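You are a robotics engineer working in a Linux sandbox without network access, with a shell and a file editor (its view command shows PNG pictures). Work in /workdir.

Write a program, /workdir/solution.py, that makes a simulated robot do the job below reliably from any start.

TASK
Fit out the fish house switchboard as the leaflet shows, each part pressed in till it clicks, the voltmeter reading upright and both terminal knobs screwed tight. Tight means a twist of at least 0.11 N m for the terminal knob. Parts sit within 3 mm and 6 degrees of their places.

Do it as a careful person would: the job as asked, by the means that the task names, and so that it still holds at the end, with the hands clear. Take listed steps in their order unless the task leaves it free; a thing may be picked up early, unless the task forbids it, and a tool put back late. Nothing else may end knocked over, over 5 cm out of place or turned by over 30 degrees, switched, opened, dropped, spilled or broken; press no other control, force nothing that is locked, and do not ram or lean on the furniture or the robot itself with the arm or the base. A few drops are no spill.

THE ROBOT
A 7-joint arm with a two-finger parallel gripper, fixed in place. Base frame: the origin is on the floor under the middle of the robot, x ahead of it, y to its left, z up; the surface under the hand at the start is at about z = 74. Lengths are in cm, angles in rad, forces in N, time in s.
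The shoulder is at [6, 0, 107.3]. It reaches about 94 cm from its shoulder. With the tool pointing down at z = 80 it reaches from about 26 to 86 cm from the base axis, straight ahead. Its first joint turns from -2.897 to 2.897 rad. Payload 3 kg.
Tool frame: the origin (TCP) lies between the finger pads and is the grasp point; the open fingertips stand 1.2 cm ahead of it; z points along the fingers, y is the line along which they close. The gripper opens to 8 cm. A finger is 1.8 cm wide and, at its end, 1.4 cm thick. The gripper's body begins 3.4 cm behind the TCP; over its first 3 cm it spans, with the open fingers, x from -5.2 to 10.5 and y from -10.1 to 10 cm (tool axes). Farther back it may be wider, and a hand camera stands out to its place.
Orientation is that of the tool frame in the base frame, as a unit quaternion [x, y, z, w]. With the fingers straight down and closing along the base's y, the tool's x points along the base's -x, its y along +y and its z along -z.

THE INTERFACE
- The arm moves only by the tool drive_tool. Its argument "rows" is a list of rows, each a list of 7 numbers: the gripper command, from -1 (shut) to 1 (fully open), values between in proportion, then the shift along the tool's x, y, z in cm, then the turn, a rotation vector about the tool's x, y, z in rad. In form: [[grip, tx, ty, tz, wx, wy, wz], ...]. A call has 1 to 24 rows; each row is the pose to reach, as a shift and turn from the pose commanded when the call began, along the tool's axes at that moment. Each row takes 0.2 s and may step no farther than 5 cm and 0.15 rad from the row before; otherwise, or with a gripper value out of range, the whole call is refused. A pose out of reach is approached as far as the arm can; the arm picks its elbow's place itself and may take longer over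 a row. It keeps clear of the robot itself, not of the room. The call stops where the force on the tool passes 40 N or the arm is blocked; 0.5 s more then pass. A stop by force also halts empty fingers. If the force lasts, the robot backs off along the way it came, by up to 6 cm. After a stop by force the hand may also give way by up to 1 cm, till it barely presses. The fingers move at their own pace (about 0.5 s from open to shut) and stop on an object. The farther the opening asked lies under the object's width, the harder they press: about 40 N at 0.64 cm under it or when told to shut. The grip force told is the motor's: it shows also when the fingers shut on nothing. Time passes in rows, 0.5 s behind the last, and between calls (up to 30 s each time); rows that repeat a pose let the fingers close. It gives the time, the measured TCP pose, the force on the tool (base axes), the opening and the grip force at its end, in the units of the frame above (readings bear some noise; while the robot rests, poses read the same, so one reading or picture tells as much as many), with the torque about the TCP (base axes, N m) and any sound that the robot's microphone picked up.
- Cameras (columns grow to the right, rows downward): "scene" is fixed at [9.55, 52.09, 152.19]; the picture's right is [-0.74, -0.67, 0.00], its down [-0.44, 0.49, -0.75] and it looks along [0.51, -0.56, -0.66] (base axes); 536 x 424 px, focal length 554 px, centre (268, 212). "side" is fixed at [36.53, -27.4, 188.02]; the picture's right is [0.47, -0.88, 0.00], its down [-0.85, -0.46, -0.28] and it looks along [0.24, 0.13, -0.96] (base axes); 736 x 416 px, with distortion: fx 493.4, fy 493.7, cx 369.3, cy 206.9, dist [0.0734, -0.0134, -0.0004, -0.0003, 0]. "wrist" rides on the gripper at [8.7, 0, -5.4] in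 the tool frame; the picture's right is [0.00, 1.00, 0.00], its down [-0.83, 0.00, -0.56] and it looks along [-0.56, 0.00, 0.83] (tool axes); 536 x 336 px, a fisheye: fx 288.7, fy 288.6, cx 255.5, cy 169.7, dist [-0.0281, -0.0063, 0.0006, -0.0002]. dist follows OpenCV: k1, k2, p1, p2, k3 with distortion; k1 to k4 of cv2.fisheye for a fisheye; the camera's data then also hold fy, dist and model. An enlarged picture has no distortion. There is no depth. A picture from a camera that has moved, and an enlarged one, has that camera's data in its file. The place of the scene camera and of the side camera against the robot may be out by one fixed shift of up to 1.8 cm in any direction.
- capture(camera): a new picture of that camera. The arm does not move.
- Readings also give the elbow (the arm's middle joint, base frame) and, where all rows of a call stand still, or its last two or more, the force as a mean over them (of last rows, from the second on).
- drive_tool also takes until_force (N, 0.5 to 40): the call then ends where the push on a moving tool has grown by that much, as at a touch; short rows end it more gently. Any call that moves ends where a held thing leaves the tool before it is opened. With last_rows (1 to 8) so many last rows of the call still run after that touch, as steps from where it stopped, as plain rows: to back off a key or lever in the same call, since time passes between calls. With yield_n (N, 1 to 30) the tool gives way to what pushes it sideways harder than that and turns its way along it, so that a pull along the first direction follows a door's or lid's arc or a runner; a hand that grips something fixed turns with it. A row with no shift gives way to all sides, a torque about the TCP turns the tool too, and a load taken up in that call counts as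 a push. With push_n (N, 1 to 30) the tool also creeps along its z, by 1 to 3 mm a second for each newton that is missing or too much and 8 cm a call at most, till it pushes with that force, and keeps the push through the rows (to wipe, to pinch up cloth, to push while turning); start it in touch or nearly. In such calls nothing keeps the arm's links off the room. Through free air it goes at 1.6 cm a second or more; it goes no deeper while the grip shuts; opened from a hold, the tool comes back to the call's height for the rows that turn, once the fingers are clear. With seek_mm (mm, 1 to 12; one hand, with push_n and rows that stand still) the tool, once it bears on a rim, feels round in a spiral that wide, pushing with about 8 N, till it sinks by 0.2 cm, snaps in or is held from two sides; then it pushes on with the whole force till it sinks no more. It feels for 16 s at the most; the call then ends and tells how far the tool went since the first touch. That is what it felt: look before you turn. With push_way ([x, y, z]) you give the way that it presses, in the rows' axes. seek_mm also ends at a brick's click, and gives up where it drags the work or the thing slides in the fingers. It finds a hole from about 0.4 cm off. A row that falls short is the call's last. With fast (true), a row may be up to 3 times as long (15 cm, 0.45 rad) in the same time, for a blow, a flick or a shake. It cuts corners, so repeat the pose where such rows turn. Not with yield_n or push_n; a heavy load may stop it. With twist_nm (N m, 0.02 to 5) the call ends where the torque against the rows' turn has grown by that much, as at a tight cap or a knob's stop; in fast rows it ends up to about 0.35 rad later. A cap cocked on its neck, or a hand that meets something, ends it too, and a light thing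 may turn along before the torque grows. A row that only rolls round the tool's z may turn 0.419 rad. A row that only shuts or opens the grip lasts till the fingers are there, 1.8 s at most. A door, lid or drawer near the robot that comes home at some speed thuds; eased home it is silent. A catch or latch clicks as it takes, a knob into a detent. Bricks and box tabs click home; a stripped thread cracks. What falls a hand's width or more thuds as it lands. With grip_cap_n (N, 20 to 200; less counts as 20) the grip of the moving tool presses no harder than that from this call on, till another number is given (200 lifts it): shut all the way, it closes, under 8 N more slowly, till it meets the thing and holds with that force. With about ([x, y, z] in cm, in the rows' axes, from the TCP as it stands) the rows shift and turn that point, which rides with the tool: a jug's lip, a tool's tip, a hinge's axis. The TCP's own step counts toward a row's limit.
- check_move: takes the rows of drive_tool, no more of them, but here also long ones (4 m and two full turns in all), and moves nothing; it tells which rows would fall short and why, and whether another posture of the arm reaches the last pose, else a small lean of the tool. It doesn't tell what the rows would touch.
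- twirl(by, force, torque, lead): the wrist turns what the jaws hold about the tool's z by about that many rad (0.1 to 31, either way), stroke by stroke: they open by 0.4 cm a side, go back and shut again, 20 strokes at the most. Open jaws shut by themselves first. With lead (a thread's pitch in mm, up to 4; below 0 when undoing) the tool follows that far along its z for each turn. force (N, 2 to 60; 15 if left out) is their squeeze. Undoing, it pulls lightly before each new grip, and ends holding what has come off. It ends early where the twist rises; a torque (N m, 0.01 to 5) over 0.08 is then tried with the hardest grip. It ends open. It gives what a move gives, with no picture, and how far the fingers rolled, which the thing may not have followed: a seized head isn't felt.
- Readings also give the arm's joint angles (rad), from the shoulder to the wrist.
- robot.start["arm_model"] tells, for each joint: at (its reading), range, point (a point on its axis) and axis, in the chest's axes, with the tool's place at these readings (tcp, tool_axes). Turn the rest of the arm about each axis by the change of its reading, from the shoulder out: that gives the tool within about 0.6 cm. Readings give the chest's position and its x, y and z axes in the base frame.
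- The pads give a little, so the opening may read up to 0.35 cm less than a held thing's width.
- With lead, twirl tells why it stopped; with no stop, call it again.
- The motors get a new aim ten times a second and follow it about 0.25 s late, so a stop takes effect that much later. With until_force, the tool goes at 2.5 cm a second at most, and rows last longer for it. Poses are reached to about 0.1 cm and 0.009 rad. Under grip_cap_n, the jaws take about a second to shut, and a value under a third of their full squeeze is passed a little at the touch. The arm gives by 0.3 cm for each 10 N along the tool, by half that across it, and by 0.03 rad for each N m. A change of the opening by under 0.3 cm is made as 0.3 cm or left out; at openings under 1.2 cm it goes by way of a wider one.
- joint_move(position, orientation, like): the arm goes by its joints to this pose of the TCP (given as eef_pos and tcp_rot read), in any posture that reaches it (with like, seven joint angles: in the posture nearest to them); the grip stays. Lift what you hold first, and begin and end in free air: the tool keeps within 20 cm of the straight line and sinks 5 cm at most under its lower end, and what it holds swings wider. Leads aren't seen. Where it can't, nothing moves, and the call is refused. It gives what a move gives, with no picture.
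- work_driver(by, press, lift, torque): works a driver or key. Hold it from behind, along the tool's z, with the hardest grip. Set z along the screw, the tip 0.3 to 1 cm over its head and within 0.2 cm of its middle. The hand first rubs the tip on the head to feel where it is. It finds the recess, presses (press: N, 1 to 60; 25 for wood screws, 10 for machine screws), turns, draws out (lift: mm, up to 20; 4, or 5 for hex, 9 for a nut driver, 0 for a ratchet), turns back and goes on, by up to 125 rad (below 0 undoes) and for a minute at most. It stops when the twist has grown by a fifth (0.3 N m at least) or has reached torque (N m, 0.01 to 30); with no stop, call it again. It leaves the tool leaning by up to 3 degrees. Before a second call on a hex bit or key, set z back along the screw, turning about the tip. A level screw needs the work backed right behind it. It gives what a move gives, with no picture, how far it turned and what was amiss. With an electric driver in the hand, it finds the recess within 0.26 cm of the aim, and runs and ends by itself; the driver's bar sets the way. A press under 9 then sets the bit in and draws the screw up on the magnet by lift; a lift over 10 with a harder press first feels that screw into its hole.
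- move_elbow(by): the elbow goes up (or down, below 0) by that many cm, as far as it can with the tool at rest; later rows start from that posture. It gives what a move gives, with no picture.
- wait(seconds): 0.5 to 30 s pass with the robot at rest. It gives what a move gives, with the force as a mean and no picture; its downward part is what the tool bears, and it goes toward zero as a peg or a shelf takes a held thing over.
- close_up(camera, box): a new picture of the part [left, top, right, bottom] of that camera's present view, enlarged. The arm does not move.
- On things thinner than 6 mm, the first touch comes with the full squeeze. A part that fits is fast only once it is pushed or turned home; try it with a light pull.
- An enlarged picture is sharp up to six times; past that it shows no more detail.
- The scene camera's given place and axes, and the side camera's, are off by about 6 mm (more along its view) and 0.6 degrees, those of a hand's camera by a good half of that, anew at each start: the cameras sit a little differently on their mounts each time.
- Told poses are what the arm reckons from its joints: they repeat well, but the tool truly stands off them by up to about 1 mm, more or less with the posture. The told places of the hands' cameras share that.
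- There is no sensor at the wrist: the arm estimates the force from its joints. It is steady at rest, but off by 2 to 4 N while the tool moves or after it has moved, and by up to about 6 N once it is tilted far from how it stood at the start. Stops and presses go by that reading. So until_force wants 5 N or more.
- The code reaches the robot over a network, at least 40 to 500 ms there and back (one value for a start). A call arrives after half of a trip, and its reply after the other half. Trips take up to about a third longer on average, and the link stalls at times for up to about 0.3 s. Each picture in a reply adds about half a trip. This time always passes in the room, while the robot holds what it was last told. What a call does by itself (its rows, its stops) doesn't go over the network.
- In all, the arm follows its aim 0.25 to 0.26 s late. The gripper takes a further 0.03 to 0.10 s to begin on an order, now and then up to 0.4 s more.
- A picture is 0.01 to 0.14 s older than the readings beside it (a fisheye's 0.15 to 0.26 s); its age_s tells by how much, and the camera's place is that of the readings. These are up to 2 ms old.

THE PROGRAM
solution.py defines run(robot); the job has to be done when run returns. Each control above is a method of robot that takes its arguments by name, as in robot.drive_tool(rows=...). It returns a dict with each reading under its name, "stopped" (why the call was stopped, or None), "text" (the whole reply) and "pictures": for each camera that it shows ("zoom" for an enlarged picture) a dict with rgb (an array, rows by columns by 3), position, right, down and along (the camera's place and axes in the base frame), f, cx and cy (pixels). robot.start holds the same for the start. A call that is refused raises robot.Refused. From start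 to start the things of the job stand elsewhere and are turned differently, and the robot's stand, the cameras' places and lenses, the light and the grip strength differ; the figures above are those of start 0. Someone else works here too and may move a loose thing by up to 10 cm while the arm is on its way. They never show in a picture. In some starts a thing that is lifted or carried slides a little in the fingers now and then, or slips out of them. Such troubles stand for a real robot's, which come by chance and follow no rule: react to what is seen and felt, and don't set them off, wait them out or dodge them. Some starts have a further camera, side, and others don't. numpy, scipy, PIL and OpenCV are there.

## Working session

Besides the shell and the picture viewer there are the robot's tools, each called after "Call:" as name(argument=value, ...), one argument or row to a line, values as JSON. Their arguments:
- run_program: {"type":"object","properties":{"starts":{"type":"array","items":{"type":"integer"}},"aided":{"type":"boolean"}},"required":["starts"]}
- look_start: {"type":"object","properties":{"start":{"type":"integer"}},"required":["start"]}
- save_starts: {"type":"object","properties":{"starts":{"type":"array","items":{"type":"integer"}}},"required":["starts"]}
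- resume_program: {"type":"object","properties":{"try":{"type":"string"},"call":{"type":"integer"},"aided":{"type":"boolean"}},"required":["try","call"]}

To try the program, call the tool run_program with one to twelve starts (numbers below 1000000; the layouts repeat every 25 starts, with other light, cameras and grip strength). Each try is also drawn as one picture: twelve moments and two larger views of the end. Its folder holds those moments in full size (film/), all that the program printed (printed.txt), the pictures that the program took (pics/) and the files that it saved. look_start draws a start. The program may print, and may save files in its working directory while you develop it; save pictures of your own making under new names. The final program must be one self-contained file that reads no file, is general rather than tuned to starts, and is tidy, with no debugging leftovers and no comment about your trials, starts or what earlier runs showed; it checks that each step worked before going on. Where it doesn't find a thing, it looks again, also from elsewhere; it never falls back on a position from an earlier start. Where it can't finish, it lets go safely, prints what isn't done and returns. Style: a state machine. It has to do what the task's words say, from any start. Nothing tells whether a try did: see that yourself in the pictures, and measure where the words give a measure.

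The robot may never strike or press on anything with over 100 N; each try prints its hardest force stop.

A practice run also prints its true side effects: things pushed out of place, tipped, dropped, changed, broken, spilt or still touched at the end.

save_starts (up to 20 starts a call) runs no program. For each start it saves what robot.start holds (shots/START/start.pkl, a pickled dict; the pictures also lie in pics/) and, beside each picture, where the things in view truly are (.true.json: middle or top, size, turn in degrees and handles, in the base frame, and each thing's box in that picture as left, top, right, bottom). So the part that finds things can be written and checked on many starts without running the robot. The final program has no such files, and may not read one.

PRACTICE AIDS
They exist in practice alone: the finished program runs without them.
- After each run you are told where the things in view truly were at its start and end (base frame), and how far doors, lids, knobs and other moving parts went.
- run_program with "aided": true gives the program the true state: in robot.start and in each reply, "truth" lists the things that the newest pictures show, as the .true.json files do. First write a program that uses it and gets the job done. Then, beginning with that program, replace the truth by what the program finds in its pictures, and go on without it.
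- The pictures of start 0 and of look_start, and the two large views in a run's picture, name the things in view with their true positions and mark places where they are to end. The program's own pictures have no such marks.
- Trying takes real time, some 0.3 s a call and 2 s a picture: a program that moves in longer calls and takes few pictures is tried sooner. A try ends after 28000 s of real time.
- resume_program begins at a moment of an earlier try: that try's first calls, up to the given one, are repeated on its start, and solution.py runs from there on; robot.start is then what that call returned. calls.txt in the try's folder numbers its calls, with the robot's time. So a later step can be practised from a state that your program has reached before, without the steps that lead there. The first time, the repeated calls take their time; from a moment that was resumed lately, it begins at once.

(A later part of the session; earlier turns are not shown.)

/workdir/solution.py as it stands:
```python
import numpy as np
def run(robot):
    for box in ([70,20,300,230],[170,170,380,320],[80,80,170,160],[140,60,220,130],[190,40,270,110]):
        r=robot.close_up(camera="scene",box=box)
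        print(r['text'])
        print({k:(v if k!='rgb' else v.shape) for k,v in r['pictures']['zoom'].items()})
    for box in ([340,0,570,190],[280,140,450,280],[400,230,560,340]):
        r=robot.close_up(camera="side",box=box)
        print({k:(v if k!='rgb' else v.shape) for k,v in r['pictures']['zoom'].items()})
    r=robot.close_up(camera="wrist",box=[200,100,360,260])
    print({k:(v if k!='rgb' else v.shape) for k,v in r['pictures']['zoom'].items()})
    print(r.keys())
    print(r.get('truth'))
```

View /workdir/tmp/a.png

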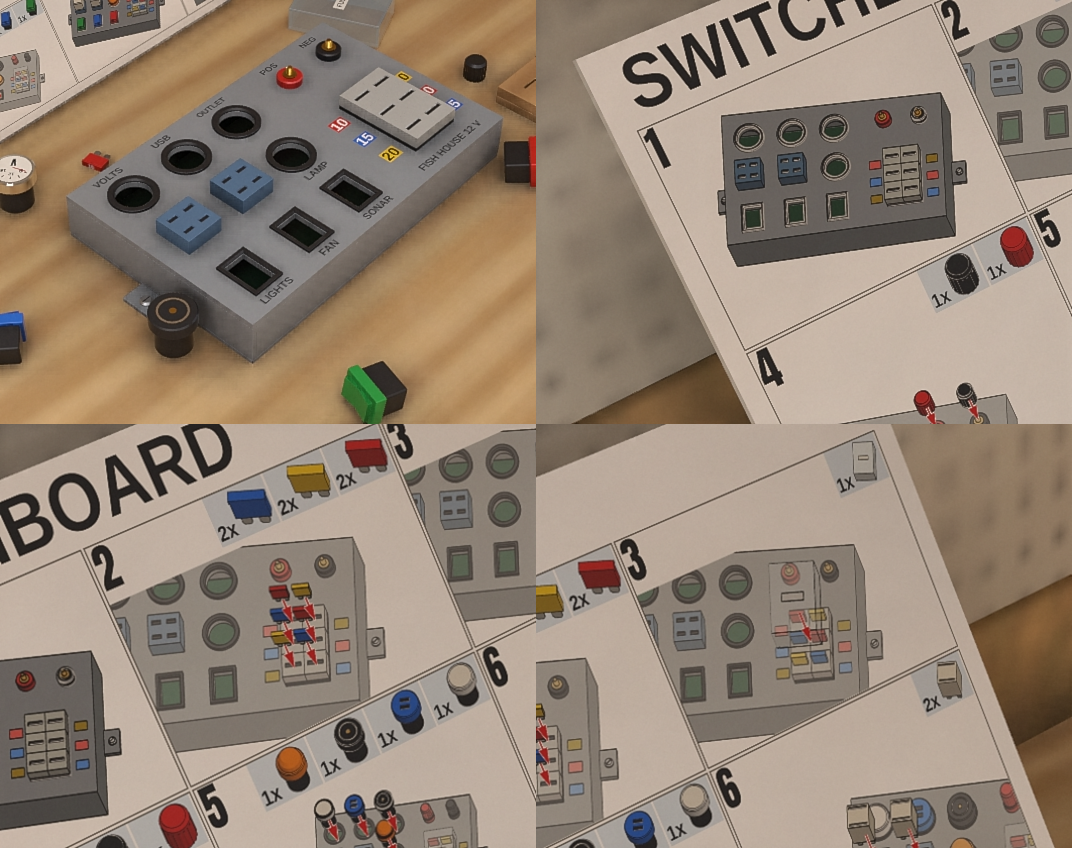

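View /workdir/tmp/b.png

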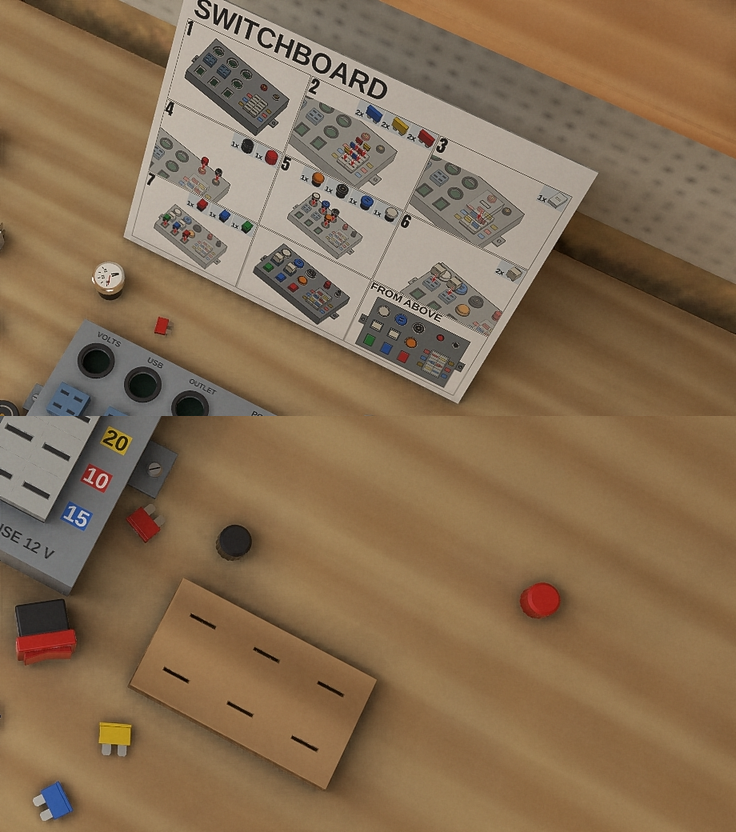

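View /workdir/tmp/m0.png

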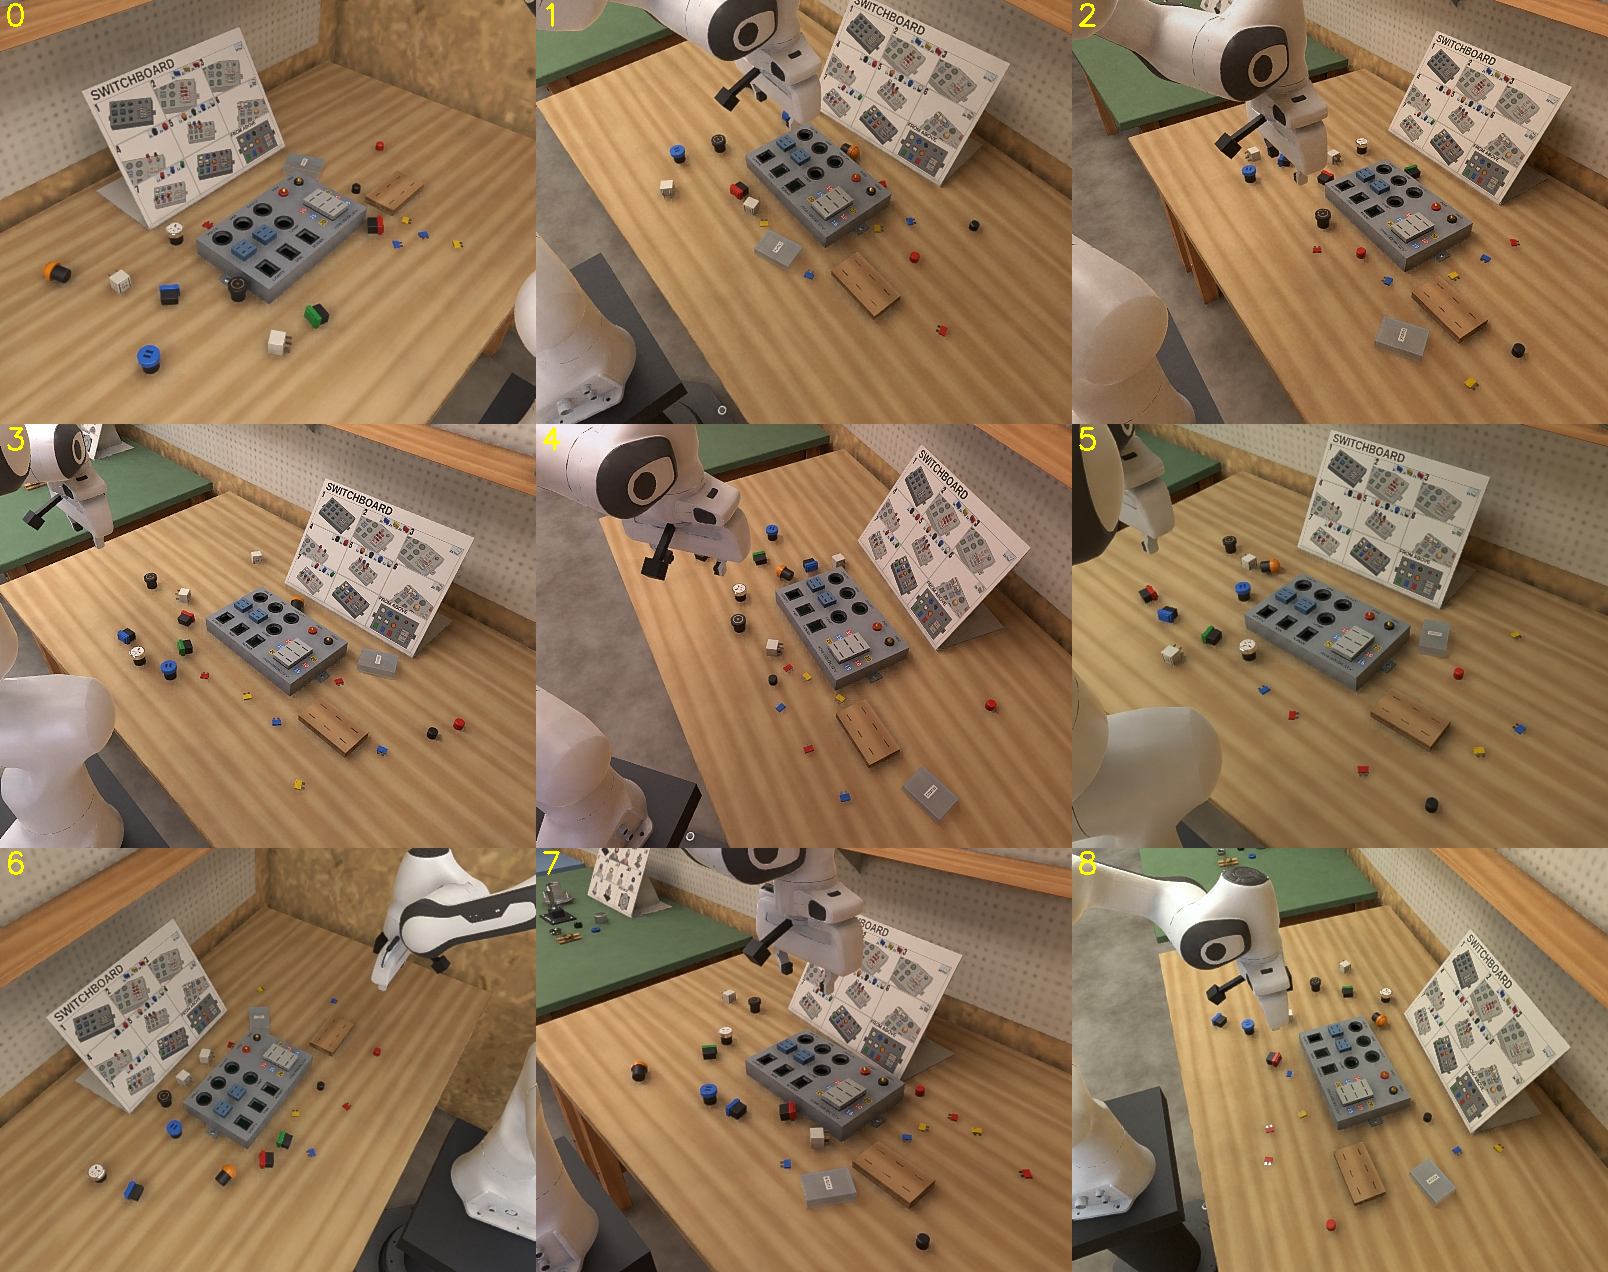

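View /workdir/tmp/m1.png

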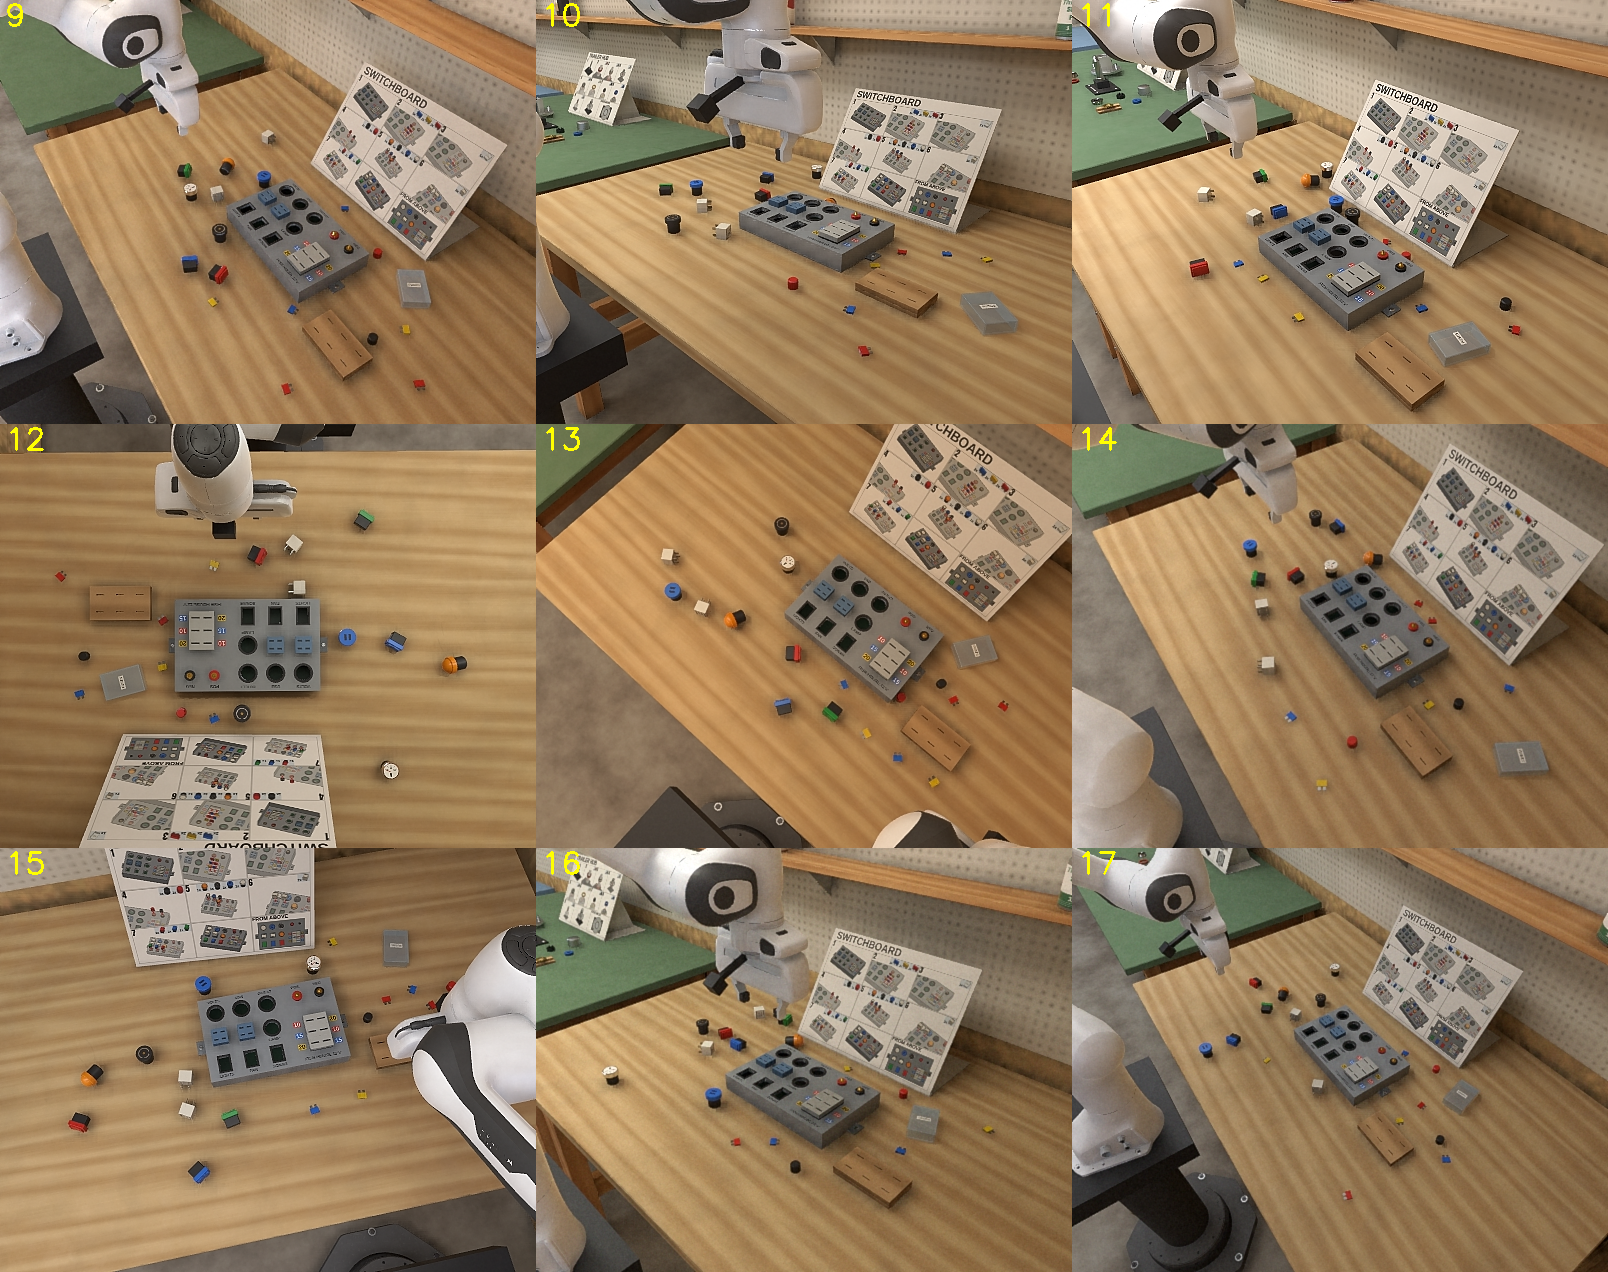

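View /workdir/tmp/m2.png

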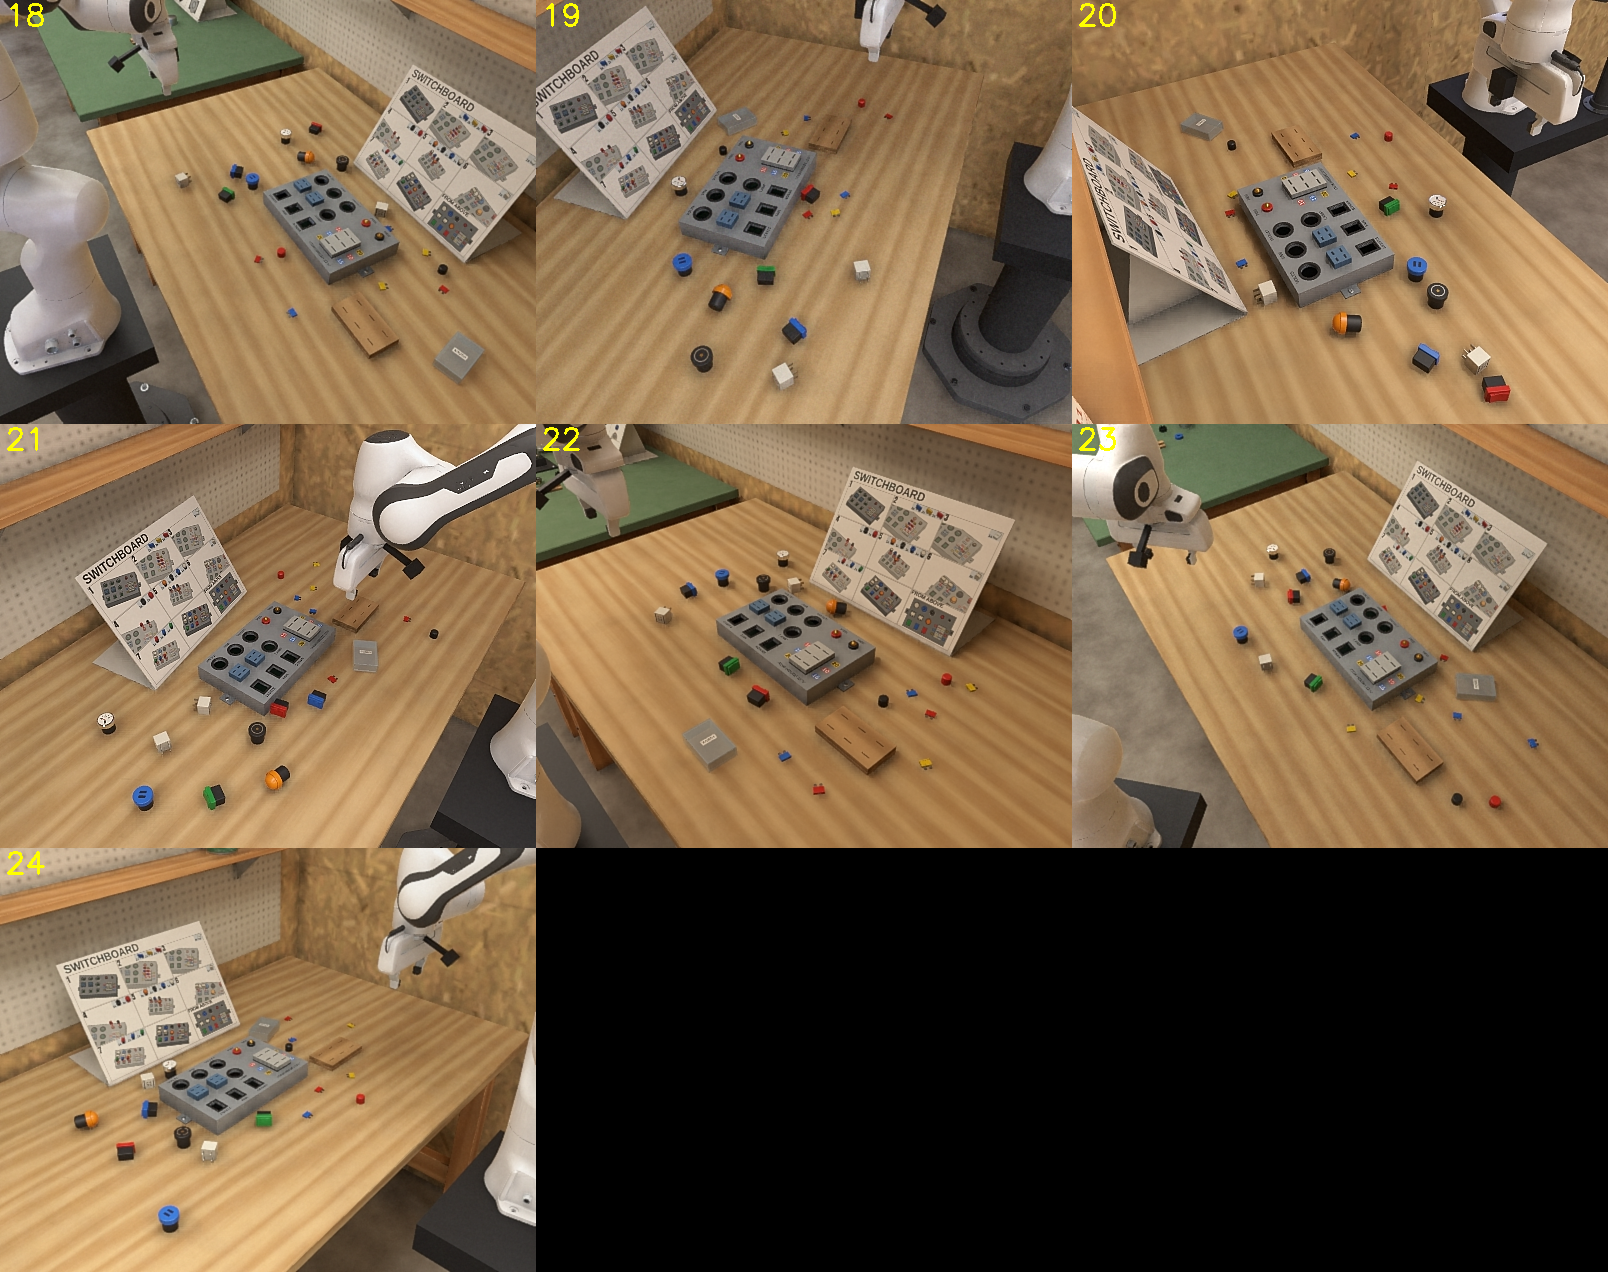

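```bash
cd /workdir; cat > tmp/truths.py <<'E'
import json,numpy as np
def truth(s):
    out=[]
    for c in ('scene','side','wrist'):
        for t in json.load(open(f'/workdir/shots/{s}/pics/000_{c}.true.json'))['things']:
            if not any(o['name']==t['name'] and o['centre']==t['centre'] for o in out): out.append(t)
    return out
if __name__=='__main__':
    import collections
    by=collections.defaultdict(list)
    for s in range(25):
        T=truth(s)
        print(s,len(T),sorted(set(t['foot_top_z'][0] for t in T if t['name']=='flat fuse')))
        for t in T: by[t['name']].append(t)
    for n,l in by.items():
        c=np.array([t['centre'] for t in l])
        print(n,len(l),c.min(0),c.max(0),'r',np.hypot(c[:,0],c[:,1]).min().round(),np.hypot(c[:,0],c[:,1]).max().round(),collections.Counter(t['tilt'] for t in l),collections.Counter(tuple(t['size']) for t in l))
E
python3 tmp/truths.py
```

```text
0 16 [74.0]
1 16 [74.0]
2 16 [74.0]
3 16 [74.0]
4 16 [74.0]
5 16 [74.0]
6 16 [74.0]
7 16 [74.0]
8 16 [74.0]
9 16 [74.0]
10 16 [74.0]
11 16 [74.0]
12 16 [74.0]
13 16 [74.0]
14 16 [74.0]
15 16 [74.0]
16 16 [74.0]
17 16 [74.0]
18 16 [74.0]
19 16 [74.0]
20 16 [74.0]
21 16 [74.0]
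22 16 [74.0]
23 16 [74.0]
24 16 [74.0]
flat fuse 150 [ 22.3 -78.1  74.2] [89.2 28.8 74.2] r 37.0 91.0 Counter({89: 150}) Counter({(1.9, 0.5, 1.9): 150})
fuse cover 25 [ 27.  -65.8  75.2] [84.3  4.8 75.2] r 35.0 89.0 Counter({0: 25}) Counter({(5.7, 8.5, 2.4): 25})
cube relay 50 [ 35.5 -23.7  75.4] [85.6 64.3 75.4] r 43.0 95.0 Counter({90: 50}) Counter({(2.8, 2.8, 3.6): 50})
rocker switch 75 [ 35.2 -29.4  75.2] [86.4 66.7 75.2] r 40.0 90.0 Counter({83: 75}) Counter({(2.5, 3.5, 3.3): 75})
voltmeter 25 [36.1 -8.2 75.8] [93.9 46.9 75.8] r 47.0 95.0 Counter({0: 25}) Counter({(3.6, 3.6, 3.6): 25})
usb charger 25 [30.6 -9.  75.8] [88.7 52.1 75.8] r 33.0 91.0 Counter({0: 25}) Counter({(3.6, 3.6, 3.6): 25})
power outlet 25 [ 43.2 -24.7  75.8] [88.6 66.9 75.8] r 45.0 93.0 Counter({0: 25}) Counter({(3.6, 3.6, 3.6): 25})
dome lamp 25 [ 36.5 -30.2  75.7] [87.9 63.2 75.7] r 47.0 94.0 Counter({81: 25}) Counter({(3.6, 3.6, 4.7): 25})
```

```bash
cd /workdir; mkdir -p exp; cat > exp/base.py <<'E'
import numpy as np, time, pickle
from scipy.spatial.transform import Rotation as Rot
np.set_printoptions(precision=3,suppress=True,linewidth=200)
def tool(yaw=0,tilt=0,roll=0):
    """yaw about base z (deg); tilt>0 leans the hand so that its -x side goes down"""
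    R0=np.diag([-1.,1,-1])
    return Rot.from_euler('z',yaw,degrees=True).as_matrix()@R0@Rot.from_euler('y',tilt,degrees=True).as_matrix()@Rot.from_euler('x',roll,degrees=True).as_matrix()
class Arm:
    def __init__(s,robot):
        s.r=robot; s.g=1.0; s.take(robot.start,True)
    def take(s,r,sync=False):
        s.last=r
        if 'eef_pos' in r:
            s.p=np.array(r['eef_pos'],float); s.R=Rot.from_quat(r['tcp_rot']).as_matrix()
            if sync or r['stopped']: s.cp,s.cR=s.p.copy(),s.R.copy()
        return r
    def jm(s,p,R,like=None):
        kw={} if like is None else dict(like=[float(x) for x in like])
        r=s.take(s.r.joint_move(position=[float(x) for x in p],orientation=Rot.from_matrix(R).as_quat().tolist(),**kw),True)
        return r
    def lin(s,p,R=None,g=None,step=4.5,astep=0.14,hold=0,**kw):
        p=np.array(p,float); R=s.cR if R is None else R
        if g is not None: s.g=g
        while True:
            d=s.cR.T@(p-s.cp); w=Rot.from_matrix(s.cR.T@R).as_rotvec()
            n=max(1,int(np.ceil(max(np.linalg.norm(d)/step,np.linalg.norm(w)/astep))))
            m=min(n,24-hold)
            rows=[[s.g,*(d*(i+1)/n),*(w*(i+1)/n)] for i in range(m)]
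            rows+= [rows[-1]]*hold
            rows=[[float(x) for x in r] for r in rows]
            s.cp=s.cp+s.cR@(d*m/n); s.cR=s.cR@Rot.from_rotvec(w*m/n).as_matrix()
            r=s.take(s.r.drive_tool(rows=rows,**kw))
            if r['stopped'] or m==n: return r
E
cat > exp/e1.py <<'E'
def run(robot):
    a=Arm(robot)
    t=time.time()
    r=a.lin([45,-20,105]); print(time.time()-t, r['text'], list(r['pictures']), list(r))
    cam=robot.start['pictures']['scene']
    c=cam['position']+55*cam['along']
    def shot(off,half):
        pt=a.p+a.R@np.array(off); d=pt-cam['position']; z=d@cam['along']
        u=cam['cx']+cam['f']*d@cam['right']/z; v=cam['cy']+cam['f']*d@cam['down']/z; h=half*cam['f']/z
        r=robot.close_up(camera='scene',box=[int(u-h*1.26),int(v-h),int(u+h*1.26),int(v+h)])
        print('pose',a.p.tolist(),Rot.from_matrix(a.R).as_quat().tolist())
    z=cam['down']
    for y in (-cam['along'],cam['right'],):
        R=np.column_stack([np.cross(y,z),y,z]); R=Rot.from_matrix(R).as_matrix()
        t=time.time()
        try: r=a.jm(c,R)
        except robot.Refused as e:
            print(e); R=R@np.diag([-1,-1,1]); r=a.jm(c,R)
        print(time.time()-t,r['text'])
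        shot([0,0,-8],14); shot([0,0,-1.5],4.5)
        a.lin(a.cp,g=-0.5,hold=3)
        shot([0,0,-1.5],4.5)
        robot.close_up(camera='wrist',box=[150,170,360,336])
        a.lin(a.cp,g=1,hold=3)
    a.jm([50,-50,95],tool(0,0))
    for tilt in (0,15,30,45,60,75,-10,-20,-30,-45):
        try:
            a.jm([50,-52,92],tool(0,tilt))
        except robot.Refused as e:
            print(tilt,e); continue
        a.lin([50,-52,85 if abs(tilt)>29 else 79],g=-0.5)
        t=time.time()
        r=a.lin([50,-52,72],step=0.5,until_force=6)
        print('tilt',tilt,a.p,r['ft_force'],r['ft_torque'],r['stopped'],r['joint angles'],time.time()-t)
        a.lin(a.p+[0,0,10])
E
cat exp/base.py exp/e1.py > solution.py
```

```text
(no output)
```

Call:
run_program(
  starts=[0],
)

```text
start 0: the program crashed; ended at 4 s after 3 calls; force stops 0; side effects: none; picture: runs/004_start0/film.png
truly, at the start (base frame, cm): flat fuse middle [78.1, -4.2, 74.2], turned -166.0 degrees; flat fuse middle [48.3, -33.3, 74.2], turned 114.0 degrees; flat fuse middle [45.8, -25.9, 74.2], turned 135.0 degrees; flat fuse middle [60.9, -29.1, 74.2], turned -113.0 degrees; flat fuse middle [36.9, -34.1, 74.2], turned 130.0 degrees; flat fuse middle [43.3, -31.7, 74.2], turned 55.0 degrees; fuse cover middle [75.9, -32.7, 75.2], turned -67.0 degrees; cube relay middle [46.9, 8.7, 75.4], turned -149.0 degrees; cube relay middle [78.0, 18.3, 75.4], turned 0.0 degrees; rocker switch middle [46.2, -0.1, 75.2], turned -107.0 degrees; rocker switch middle [68.6, 14.0, 75.2], turned 137.0 degrees; rocker switch middle [51.8, -26.7, 75.2], turned 37.0 degrees; voltmeter middle [79.3, 3.4, 75.8], turned 41.0 degrees; usb charger middle [59.8, 25.5, 75.8], turned -153.0 degrees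; power outlet middle [59.8, 5.4, 75.8], turned -8.0 degrees; dome lamp middle [87.9, 25.1, 75.7], turned -157.0 degrees
truly, at the end (base frame, cm): flat fuse middle [78.1, -4.2, 74.2], turned -166.0 degrees; flat fuse middle [48.3, -33.3, 74.2], turned 114.0 degrees; flat fuse middle [45.8, -25.9, 74.2], turned 135.0 degrees; flat fuse middle [60.9, -29.1, 74.2], turned -113.0 degrees; flat fuse middle [36.9, -34.1, 74.2], turned 130.0 degrees; flat fuse middle [43.3, -31.7, 74.2], turned 55.0 degrees; fuse cover middle [75.9, -32.7, 75.2], turned -67.0 degrees; cube relay middle [46.9, 8.7, 75.4], turned -149.0 degrees; cube relay middle [78.0, 18.3, 75.4], turned 0.0 degrees; rocker switch middle [46.2, -0.1, 75.2], turned -107.0 degrees; rocker switch middle [68.6, 14.0, 75.2], turned 137.0 degrees; rocker switch middle [51.8, -26.7, 75.2], turned 37.0 degrees; voltmeter middle [79.3, 3.4, 75.8], turned 41.0 degrees; usb charger middle [59.8, 25.5, 75.8], turned -153.0 degrees; power outlet middle [59.8, 5.4, 75.8], turned -8.0 degrees; dome lamp middle [87.9, 25.1, 75.7], turned -157.0 degrees
0.7990710735321045 time_s: 2.0
eef_pos: [45.02, -19.98, 104.98]
tcp_rot: [-0.001, 1.0, -0.001, -0.001]
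ft_force: [1.2, -1.0, 0.9]
ft_torque: [0.2, 0.11, 0.02]
gripper_width: 7.99
finger_force: 0.0
joint angles: [-0.752, -0.314, 0.269, 2.456, 0.096, 0.993, -0.55]
elbow: [5.92, 3.09, 139.8]
joints allow a turn about the tool's z of: [3.316, -3.142]
chest position: [0.0, 0.0, 107.29]
chest axes: [[1.0, 0.0001, 0.0], [-0.0001, 1.0, 0.0], [0.0, 0.0, 1.0]] [] ['stopped', 'text', 'time_s', 'eef_pos', 'tcp_rot', 'ft_force', 'ft_torque', 'gripper_width', 'finger_force', 'joint angles', 'elbow', "joints allow a turn about the tool's z of", 'chest position', 'chest axes', 'pictures']
0.8768444061279297 time_s: 4.2
eef_pos: [37.35, 21.39, 116.01]
tcp_rot: [-0.338, 0.873, 0.328, -0.126]
ft_force: [-1.6, -0.3, -0.2]
ft_torque: [0.26, -0.01, -0.13]
gripper_width: 7.99
finger_force: 0.1
joint angles: [-0.096, -0.435, 0.305, 2.306, 0.714, 1.688, -0.66]
elbow: [0.1, 3.1, 139.3]
chest position: [0.01, 0.0, 107.29]
chest axes: [[1.0, 0.0001, -0.0001], [-0.0001, 1.0, 0.0], [0.0001, 0.0, 1.0]]
Traceback (most recent call last):
  File "solution.py", line 53, in run
    shot([0,0,-8],14); shot([0,0,-1.5],4.5)
    ~~~~^^^^^^^^^^^^^
  File "solution.py", line 43, in shot
    r=robot.close_up(camera='scene',box=[int(u-h*1.26),int(v-h),int(u+h*1.26),int(v+h)])
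Refused: -9 is not a number from 0 to 424
```

```bash
cd /workdir; d=$(ls -d runs/* | tail -1); cat $d/printed.txt; ls $d/pics | grep png | tr '\n' ' '
```

```text
0.7990710735321045 time_s: 2.0
eef_pos: [45.02, -19.98, 104.98]
tcp_rot: [-0.001, 1.0, -0.001, -0.001]
ft_force: [1.2, -1.0, 0.9]
ft_torque: [0.2, 0.11, 0.02]
gripper_width: 7.99
finger_force: 0.0
joint angles: [-0.752, -0.314, 0.269, 2.456, 0.096, 0.993, -0.55]
elbow: [5.92, 3.09, 139.8]
joints allow a turn about the tool's z of: [3.316, -3.142]
chest position: [0.0, 0.0, 107.29]
chest axes: [[1.0, 0.0001, 0.0], [-0.0001, 1.0, 0.0], [0.0, 0.0, 1.0]] [] ['stopped', 'text', 'time_s', 'eef_pos', 'tcp_rot', 'ft_force', 'ft_torque', 'gripper_width', 'finger_force', 'joint angles', 'elbow', "joints allow a turn about the tool's z of", 'chest position', 'chest axes', 'pictures']
0.8768444061279297 time_s: 4.2
eef_pos: [37.35, 21.39, 116.01]
tcp_rot: [-0.338, 0.873, 0.328, -0.126]
ft_force: [-1.6, -0.3, -0.2]
ft_torque: [0.26, -0.01, -0.13]
gripper_width: 7.99
finger_force: 0.1
joint angles: [-0.096, -0.435, 0.305, 2.306, 0.714, 1.688, -0.66]
elbow: [0.1, 3.1, 139.3]
chest position: [0.01, 0.0, 107.29]
chest axes: [[1.0, 0.0001, -0.0001], [-0.0001, 1.0, 0.0], [0.0001, 0.0, 1.0]]
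Traceback (most recent call last):
  File "solution.py", line 53, in run
    shot([0,0,-8],14); shot([0,0,-1.5],4.5)
    ~~~~^^^^^^^^^^^^^
  File "solution.py", line 43, in shot
    r=robot.close_up(camera='scene',box=[int(u-h*1.26),int(v-h),int(u+h*1.26),int(v+h)])
Refused: -9 is not a number from 0 to 424
000_scene.png 000_side.png 000_wrist.png 
```

```bash
cd /workdir; sed -i 's/box=\[int(u-h\*1.26),int(v-h),int(u+h\*1.26),int(v+h)\]/box=[max(0,int(u-h*1.26)),max(0,int(v-h)),min(536,int(u+h*1.26)),min(424,int(v+h))]/; s/c=cam\[.position.\]+55\*cam\[.along.\]/c=cam["position"]+55*cam["along"]+7*cam["down"]/' exp/e1.py; sed -i "s/print(time.time()-t,r\['text'\])/pass/; s/print(time.time()-t, r\['text'\], list(r\['pictures'\]), list(r))/pass/" exp/e1.py; cat exp/base.py exp/e1.py > solution.py
```

```text
(no output)
```

Call:
run_program(
  starts=[0],
)

```text
start 0: the program ran to its end; ended at 83 s after 50 calls; force stops 1, the hardest at 40 N; side effects: none; picture: runs/005_start0/film.png
truly, at the start (base frame, cm): flat fuse middle [78.1, -4.2, 74.2], turned -166.0 degrees; flat fuse middle [48.3, -33.3, 74.2], turned 114.0 degrees; flat fuse middle [45.8, -25.9, 74.2], turned 135.0 degrees; flat fuse middle [60.9, -29.1, 74.2], turned -113.0 degrees; flat fuse middle [36.9, -34.1, 74.2], turned 130.0 degrees; flat fuse middle [43.3, -31.7, 74.2], turned 55.0 degrees; fuse cover middle [75.9, -32.7, 75.2], turned -67.0 degrees; cube relay middle [46.9, 8.7, 75.4], turned -149.0 degrees; cube relay middle [78.0, 18.3, 75.4], turned 0.0 degrees; rocker switch middle [46.2, -0.1, 75.2], turned -107.0 degrees; rocker switch middle [68.6, 14.0, 75.2], turned 137.0 degrees; rocker switch middle [51.8, -26.7, 75.2], turned 37.0 degrees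; voltmeter middle [79.3, 3.4, 75.8], turned 41.0 degrees; usb charger middle [59.8, 25.5, 75.8], turned -153.0 degrees; power outlet middle [59.8, 5.4, 75.8], turned -8.0 degrees; dome lamp middle [87.9, 25.1, 75.7], turned -157.0 degrees
truly, at the end (base frame, cm): flat fuse middle [78.1, -4.2, 74.2], turned -166.0 degrees; flat fuse middle [48.3, -33.3, 74.2], turned 114.0 degrees; flat fuse middle [45.8, -25.9, 74.2], turned 135.0 degrees; flat fuse middle [60.9, -29.1, 74.2], turned -113.0 degrees; flat fuse middle [36.9, -34.1, 74.2], turned 130.0 degrees; flat fuse middle [43.3, -31.7, 74.2], turned 55.0 degrees; fuse cover middle [75.9, -32.7, 75.2], turned -67.0 degrees; cube relay middle [46.9, 8.7, 75.4], turned -149.0 degrees; cube relay middle [78.0, 18.3, 75.4], turned 0.0 degrees; rocker switch middle [46.2, -0.1, 75.2], turned -107.0 degrees; rocker switch middle [68.6, 14.0, 75.2], turned 137.0 degrees; rocker switch middle [51.8, -26.7, 75.2], turned 37.0 degrees; voltmeter middle [79.3, 3.4, 75.8], turned 41.0 degrees; usb charger middle [59.8, 25.5, 75.8], turned -153.0 degrees; power outlet middle [59.8, 5.4, 75.8], turned -8.0 degrees; dome lamp middle [87.9, 25.1, 75.7], turned -157.0 degrees

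pose [34.29, 24.74, 110.71] [0.855289992469505, -0.38112922471448124, -0.3201085351932651, -0.14404884083696928]
tilt 0 [ 50.06 -51.97  75.24] [0.9, -0.1, 1.1] [0.16, 0.08, 0.01] stopped in row 9: the force on the tool passed its limit at 40 N (the readings are from after the stop); the commanded pose is now the measured one [-0.503, 0.934, -0.417, 1.597, 0.515, 0.723, -1.162] 1.184495449066162
tilt 15 [ 49.91 -51.93  75.41] [-0.1, 0.2, 2.8] [0.12, 0.07, -0.03] stopped in row 9: the force on the tool changed by as much as was asked; the commanded pose now lies on the row's line, as far along as the tool got [-0.496, 1.004, -0.424, 1.433, 0.218, 0.953, -0.913] 1.1064765453338623
tilt 30 [ 49.97 -52.03  75.51] [0.6, 0.7, -0.3] [-0.02, 0.22, 0.11] stopped in row 21: the force on the tool changed by as much as was asked; the commanded pose now lies on the row's line, as far along as the tool got [-0.621, 1.115, -0.239, 1.143, -0.147, 1.283, -0.705] 2.0223677158355713
tilt 45 [ 49.8  -51.93  75.51] [-2.7, 0.6, 1.5] [0.04, 0.25, 0.11] stopped in row 21: the force on the tool changed by as much as was asked; the commanded pose now lies on the row's line, as far along as the tool got [-0.616, 1.477, -0.326, 0.522, -0.185, 1.756, -0.731] 2.102433919906616
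60 it found no way there; nothing moved
75 it found no way there; nothing moved
tilt -10 [ 50.01 -52.02  75.37] [1.8, 0.9, 1.6] [0.14, 0.28, 0.09] stopped in row 10: the force on the tool changed by as much as was asked; the commanded pose now lies on the row's line, as far along as the tool got [-0.834, 0.84, -0.047, 1.705, 0.349, 0.511, -1.162] 1.1521167755126953
tilt -20 [ 49.98 -52.04  75.47] [-0.7, 2.2, 3.5] [0.01, -0.07, 0.0] stopped in row 9: the force on the tool changed by as much as was asked; the commanded pose now lies on the row's line, as far along as the tool got [-0.969, 0.829, 0.099, 1.761, 0.546, 0.391, -1.398] 1.1908047199249268
tilt -30 [ 49.98 -51.94  75.51] [1.2, 1.0, 1.3] [0.11, -0.05, 0.01] stopped in row 22: the force on the tool changed by as much as was asked; the commanded pose now lies on the row's line, as far along as the tool got [-1.133, 0.843, 0.279, 1.787, 0.791, 0.312, -1.707] 2.4389405250549316
tilt -45 [ 50.05 -51.95  77.28] [2.3, 0.3, 0.1] [0.07, -0.09, -0.17] stopped in row 18: the force on the tool changed by as much as was asked; the commanded pose now lies on the row's line, as far along as the tool got [-1.34, 0.862, 0.478, 1.794, 1.18, 0.347, -2.18] 2.0501646995544434
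```

```bash
cd /workdir; d=$(ls -d runs/* | tail -1); cat > tmp/mont.py <<'E'
import sys,cv2,numpy as np
def mont(files,cols,out='/workdir/tmp/a.png',w=None):
    ims=[cv2.imread(f) if isinstance(f,str) else f for f in files]
    if w: ims=[cv2.resize(i,(w,int(i.shape[0]*w/i.shape[1])),interpolation=cv2.INTER_AREA) for i in ims]
    H=max(i.shape[0] for i in ims);W=max(i.shape[1] for i in ims)
    rows=(len(ims)+cols-1)//cols
    M=np.zeros((H*rows,W*cols,3),np.uint8)
    for k,i in enumerate(ims):
        M[k//cols*H:k//cols*H+i.shape[0],k%cols*W:k%cols*W+i.shape[1]]=i
    cv2.imwrite(out,M)
if __name__=='__main__':
    mont(sys.argv[3:],int(sys.argv[1]),w=int(sys.argv[2]) or None)
E
python3 tmp/mont.py 3 0 $(ls $d/pics/*zoom.png | sed -n '1,3p;5,7p')
```

```text
(no output)
```

View /workdir/tmp/a.png

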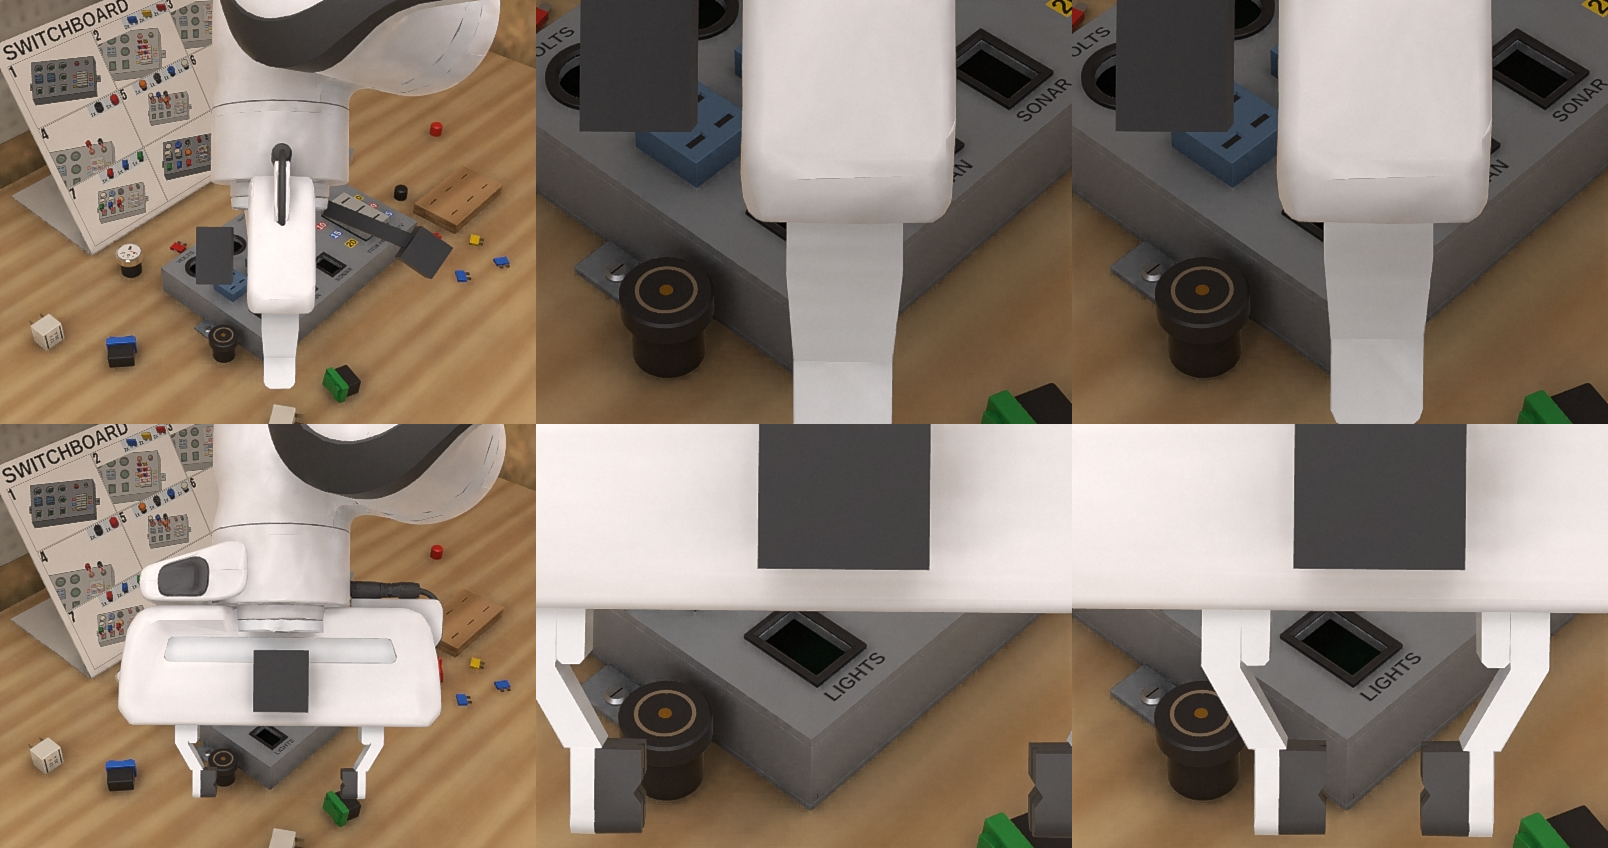

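```bash
cd /workdir
cat >> exp/base.py <<'E'
CAM_P=np.array([8.7,0,-5.4]); 
CAM_R=Rot.from_euler('y',-34.16,degrees=True).as_matrix()@np.array([[0,-1,0],[1,0,0],[0,0,1.]])  # columns right, down, along in tool axes
def view(a,target,dist,yaw,tilt,half,up=0,save=None):
    R=tool(yaw,tilt); Rc=R@CAM_R
    d=Rc@np.array([0,-np.sin(up),np.cos(up)])
    c=np.array(target,float)-dist*d
    p=c-R@CAM_P
    if np.linalg.norm(p-a.p)>0.3 or np.abs(R-a.R).max()>0.01:
        if np.abs(R-a.R).max()<0.7: a.lin(p,R,hold=2)
        else: a.jm(p,R)
    h=288.7*np.arctan(half/dist); v=169.7-288.7*up
    box=[max(0,int(255.5-h)),max(0,int(v-h)),min(536,int(255.5+h)),min(336,int(v+h))]
    r=a.r.close_up(camera='wrist',box=box)
    pic=dict(r['pictures']['zoom']); pic['tp']=a.p.copy(); pic['tR']=a.R.copy(); pic['q']=a.last['joint angles']
    if save is not None: save.append(pic)
    return pic
E
cat > exp/e2.py <<'E'
def run(robot):
    a=Arm(robot); S=[]
    B=np.array([64.5,-12,78])
    a.jm([50,-12,100],tool(0,0))
    # leaflet
    for tgt in ([88,-22,77],[88,-12,77],[88,-1,77],[92,-22,86],[92,-12,86],[92,-1,86]):
        view(a,tgt,30,0,-12,6.5,up=0.1,save=S)
    for yaw,tilt in ((0,10),(60,20),(-60,20),(-110,25),(110,25),(180,34),(180,10)):
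        try: view(a,B,30,yaw,tilt,16,up=0.08,save=S)
        except robot.Refused as e: print(yaw,e)
    pickle.dump(S,open('e2.pkl','wb'))
E
cat exp/base.py exp/e2.py > solution.py; python3 -c "
exec(open('exp/base.py').read()); print(CAM_R)"
```

```text
[[ 0.    -0.827 -0.562]
 [ 1.     0.     0.   ]
 [ 0.    -0.562  0.827]]
```

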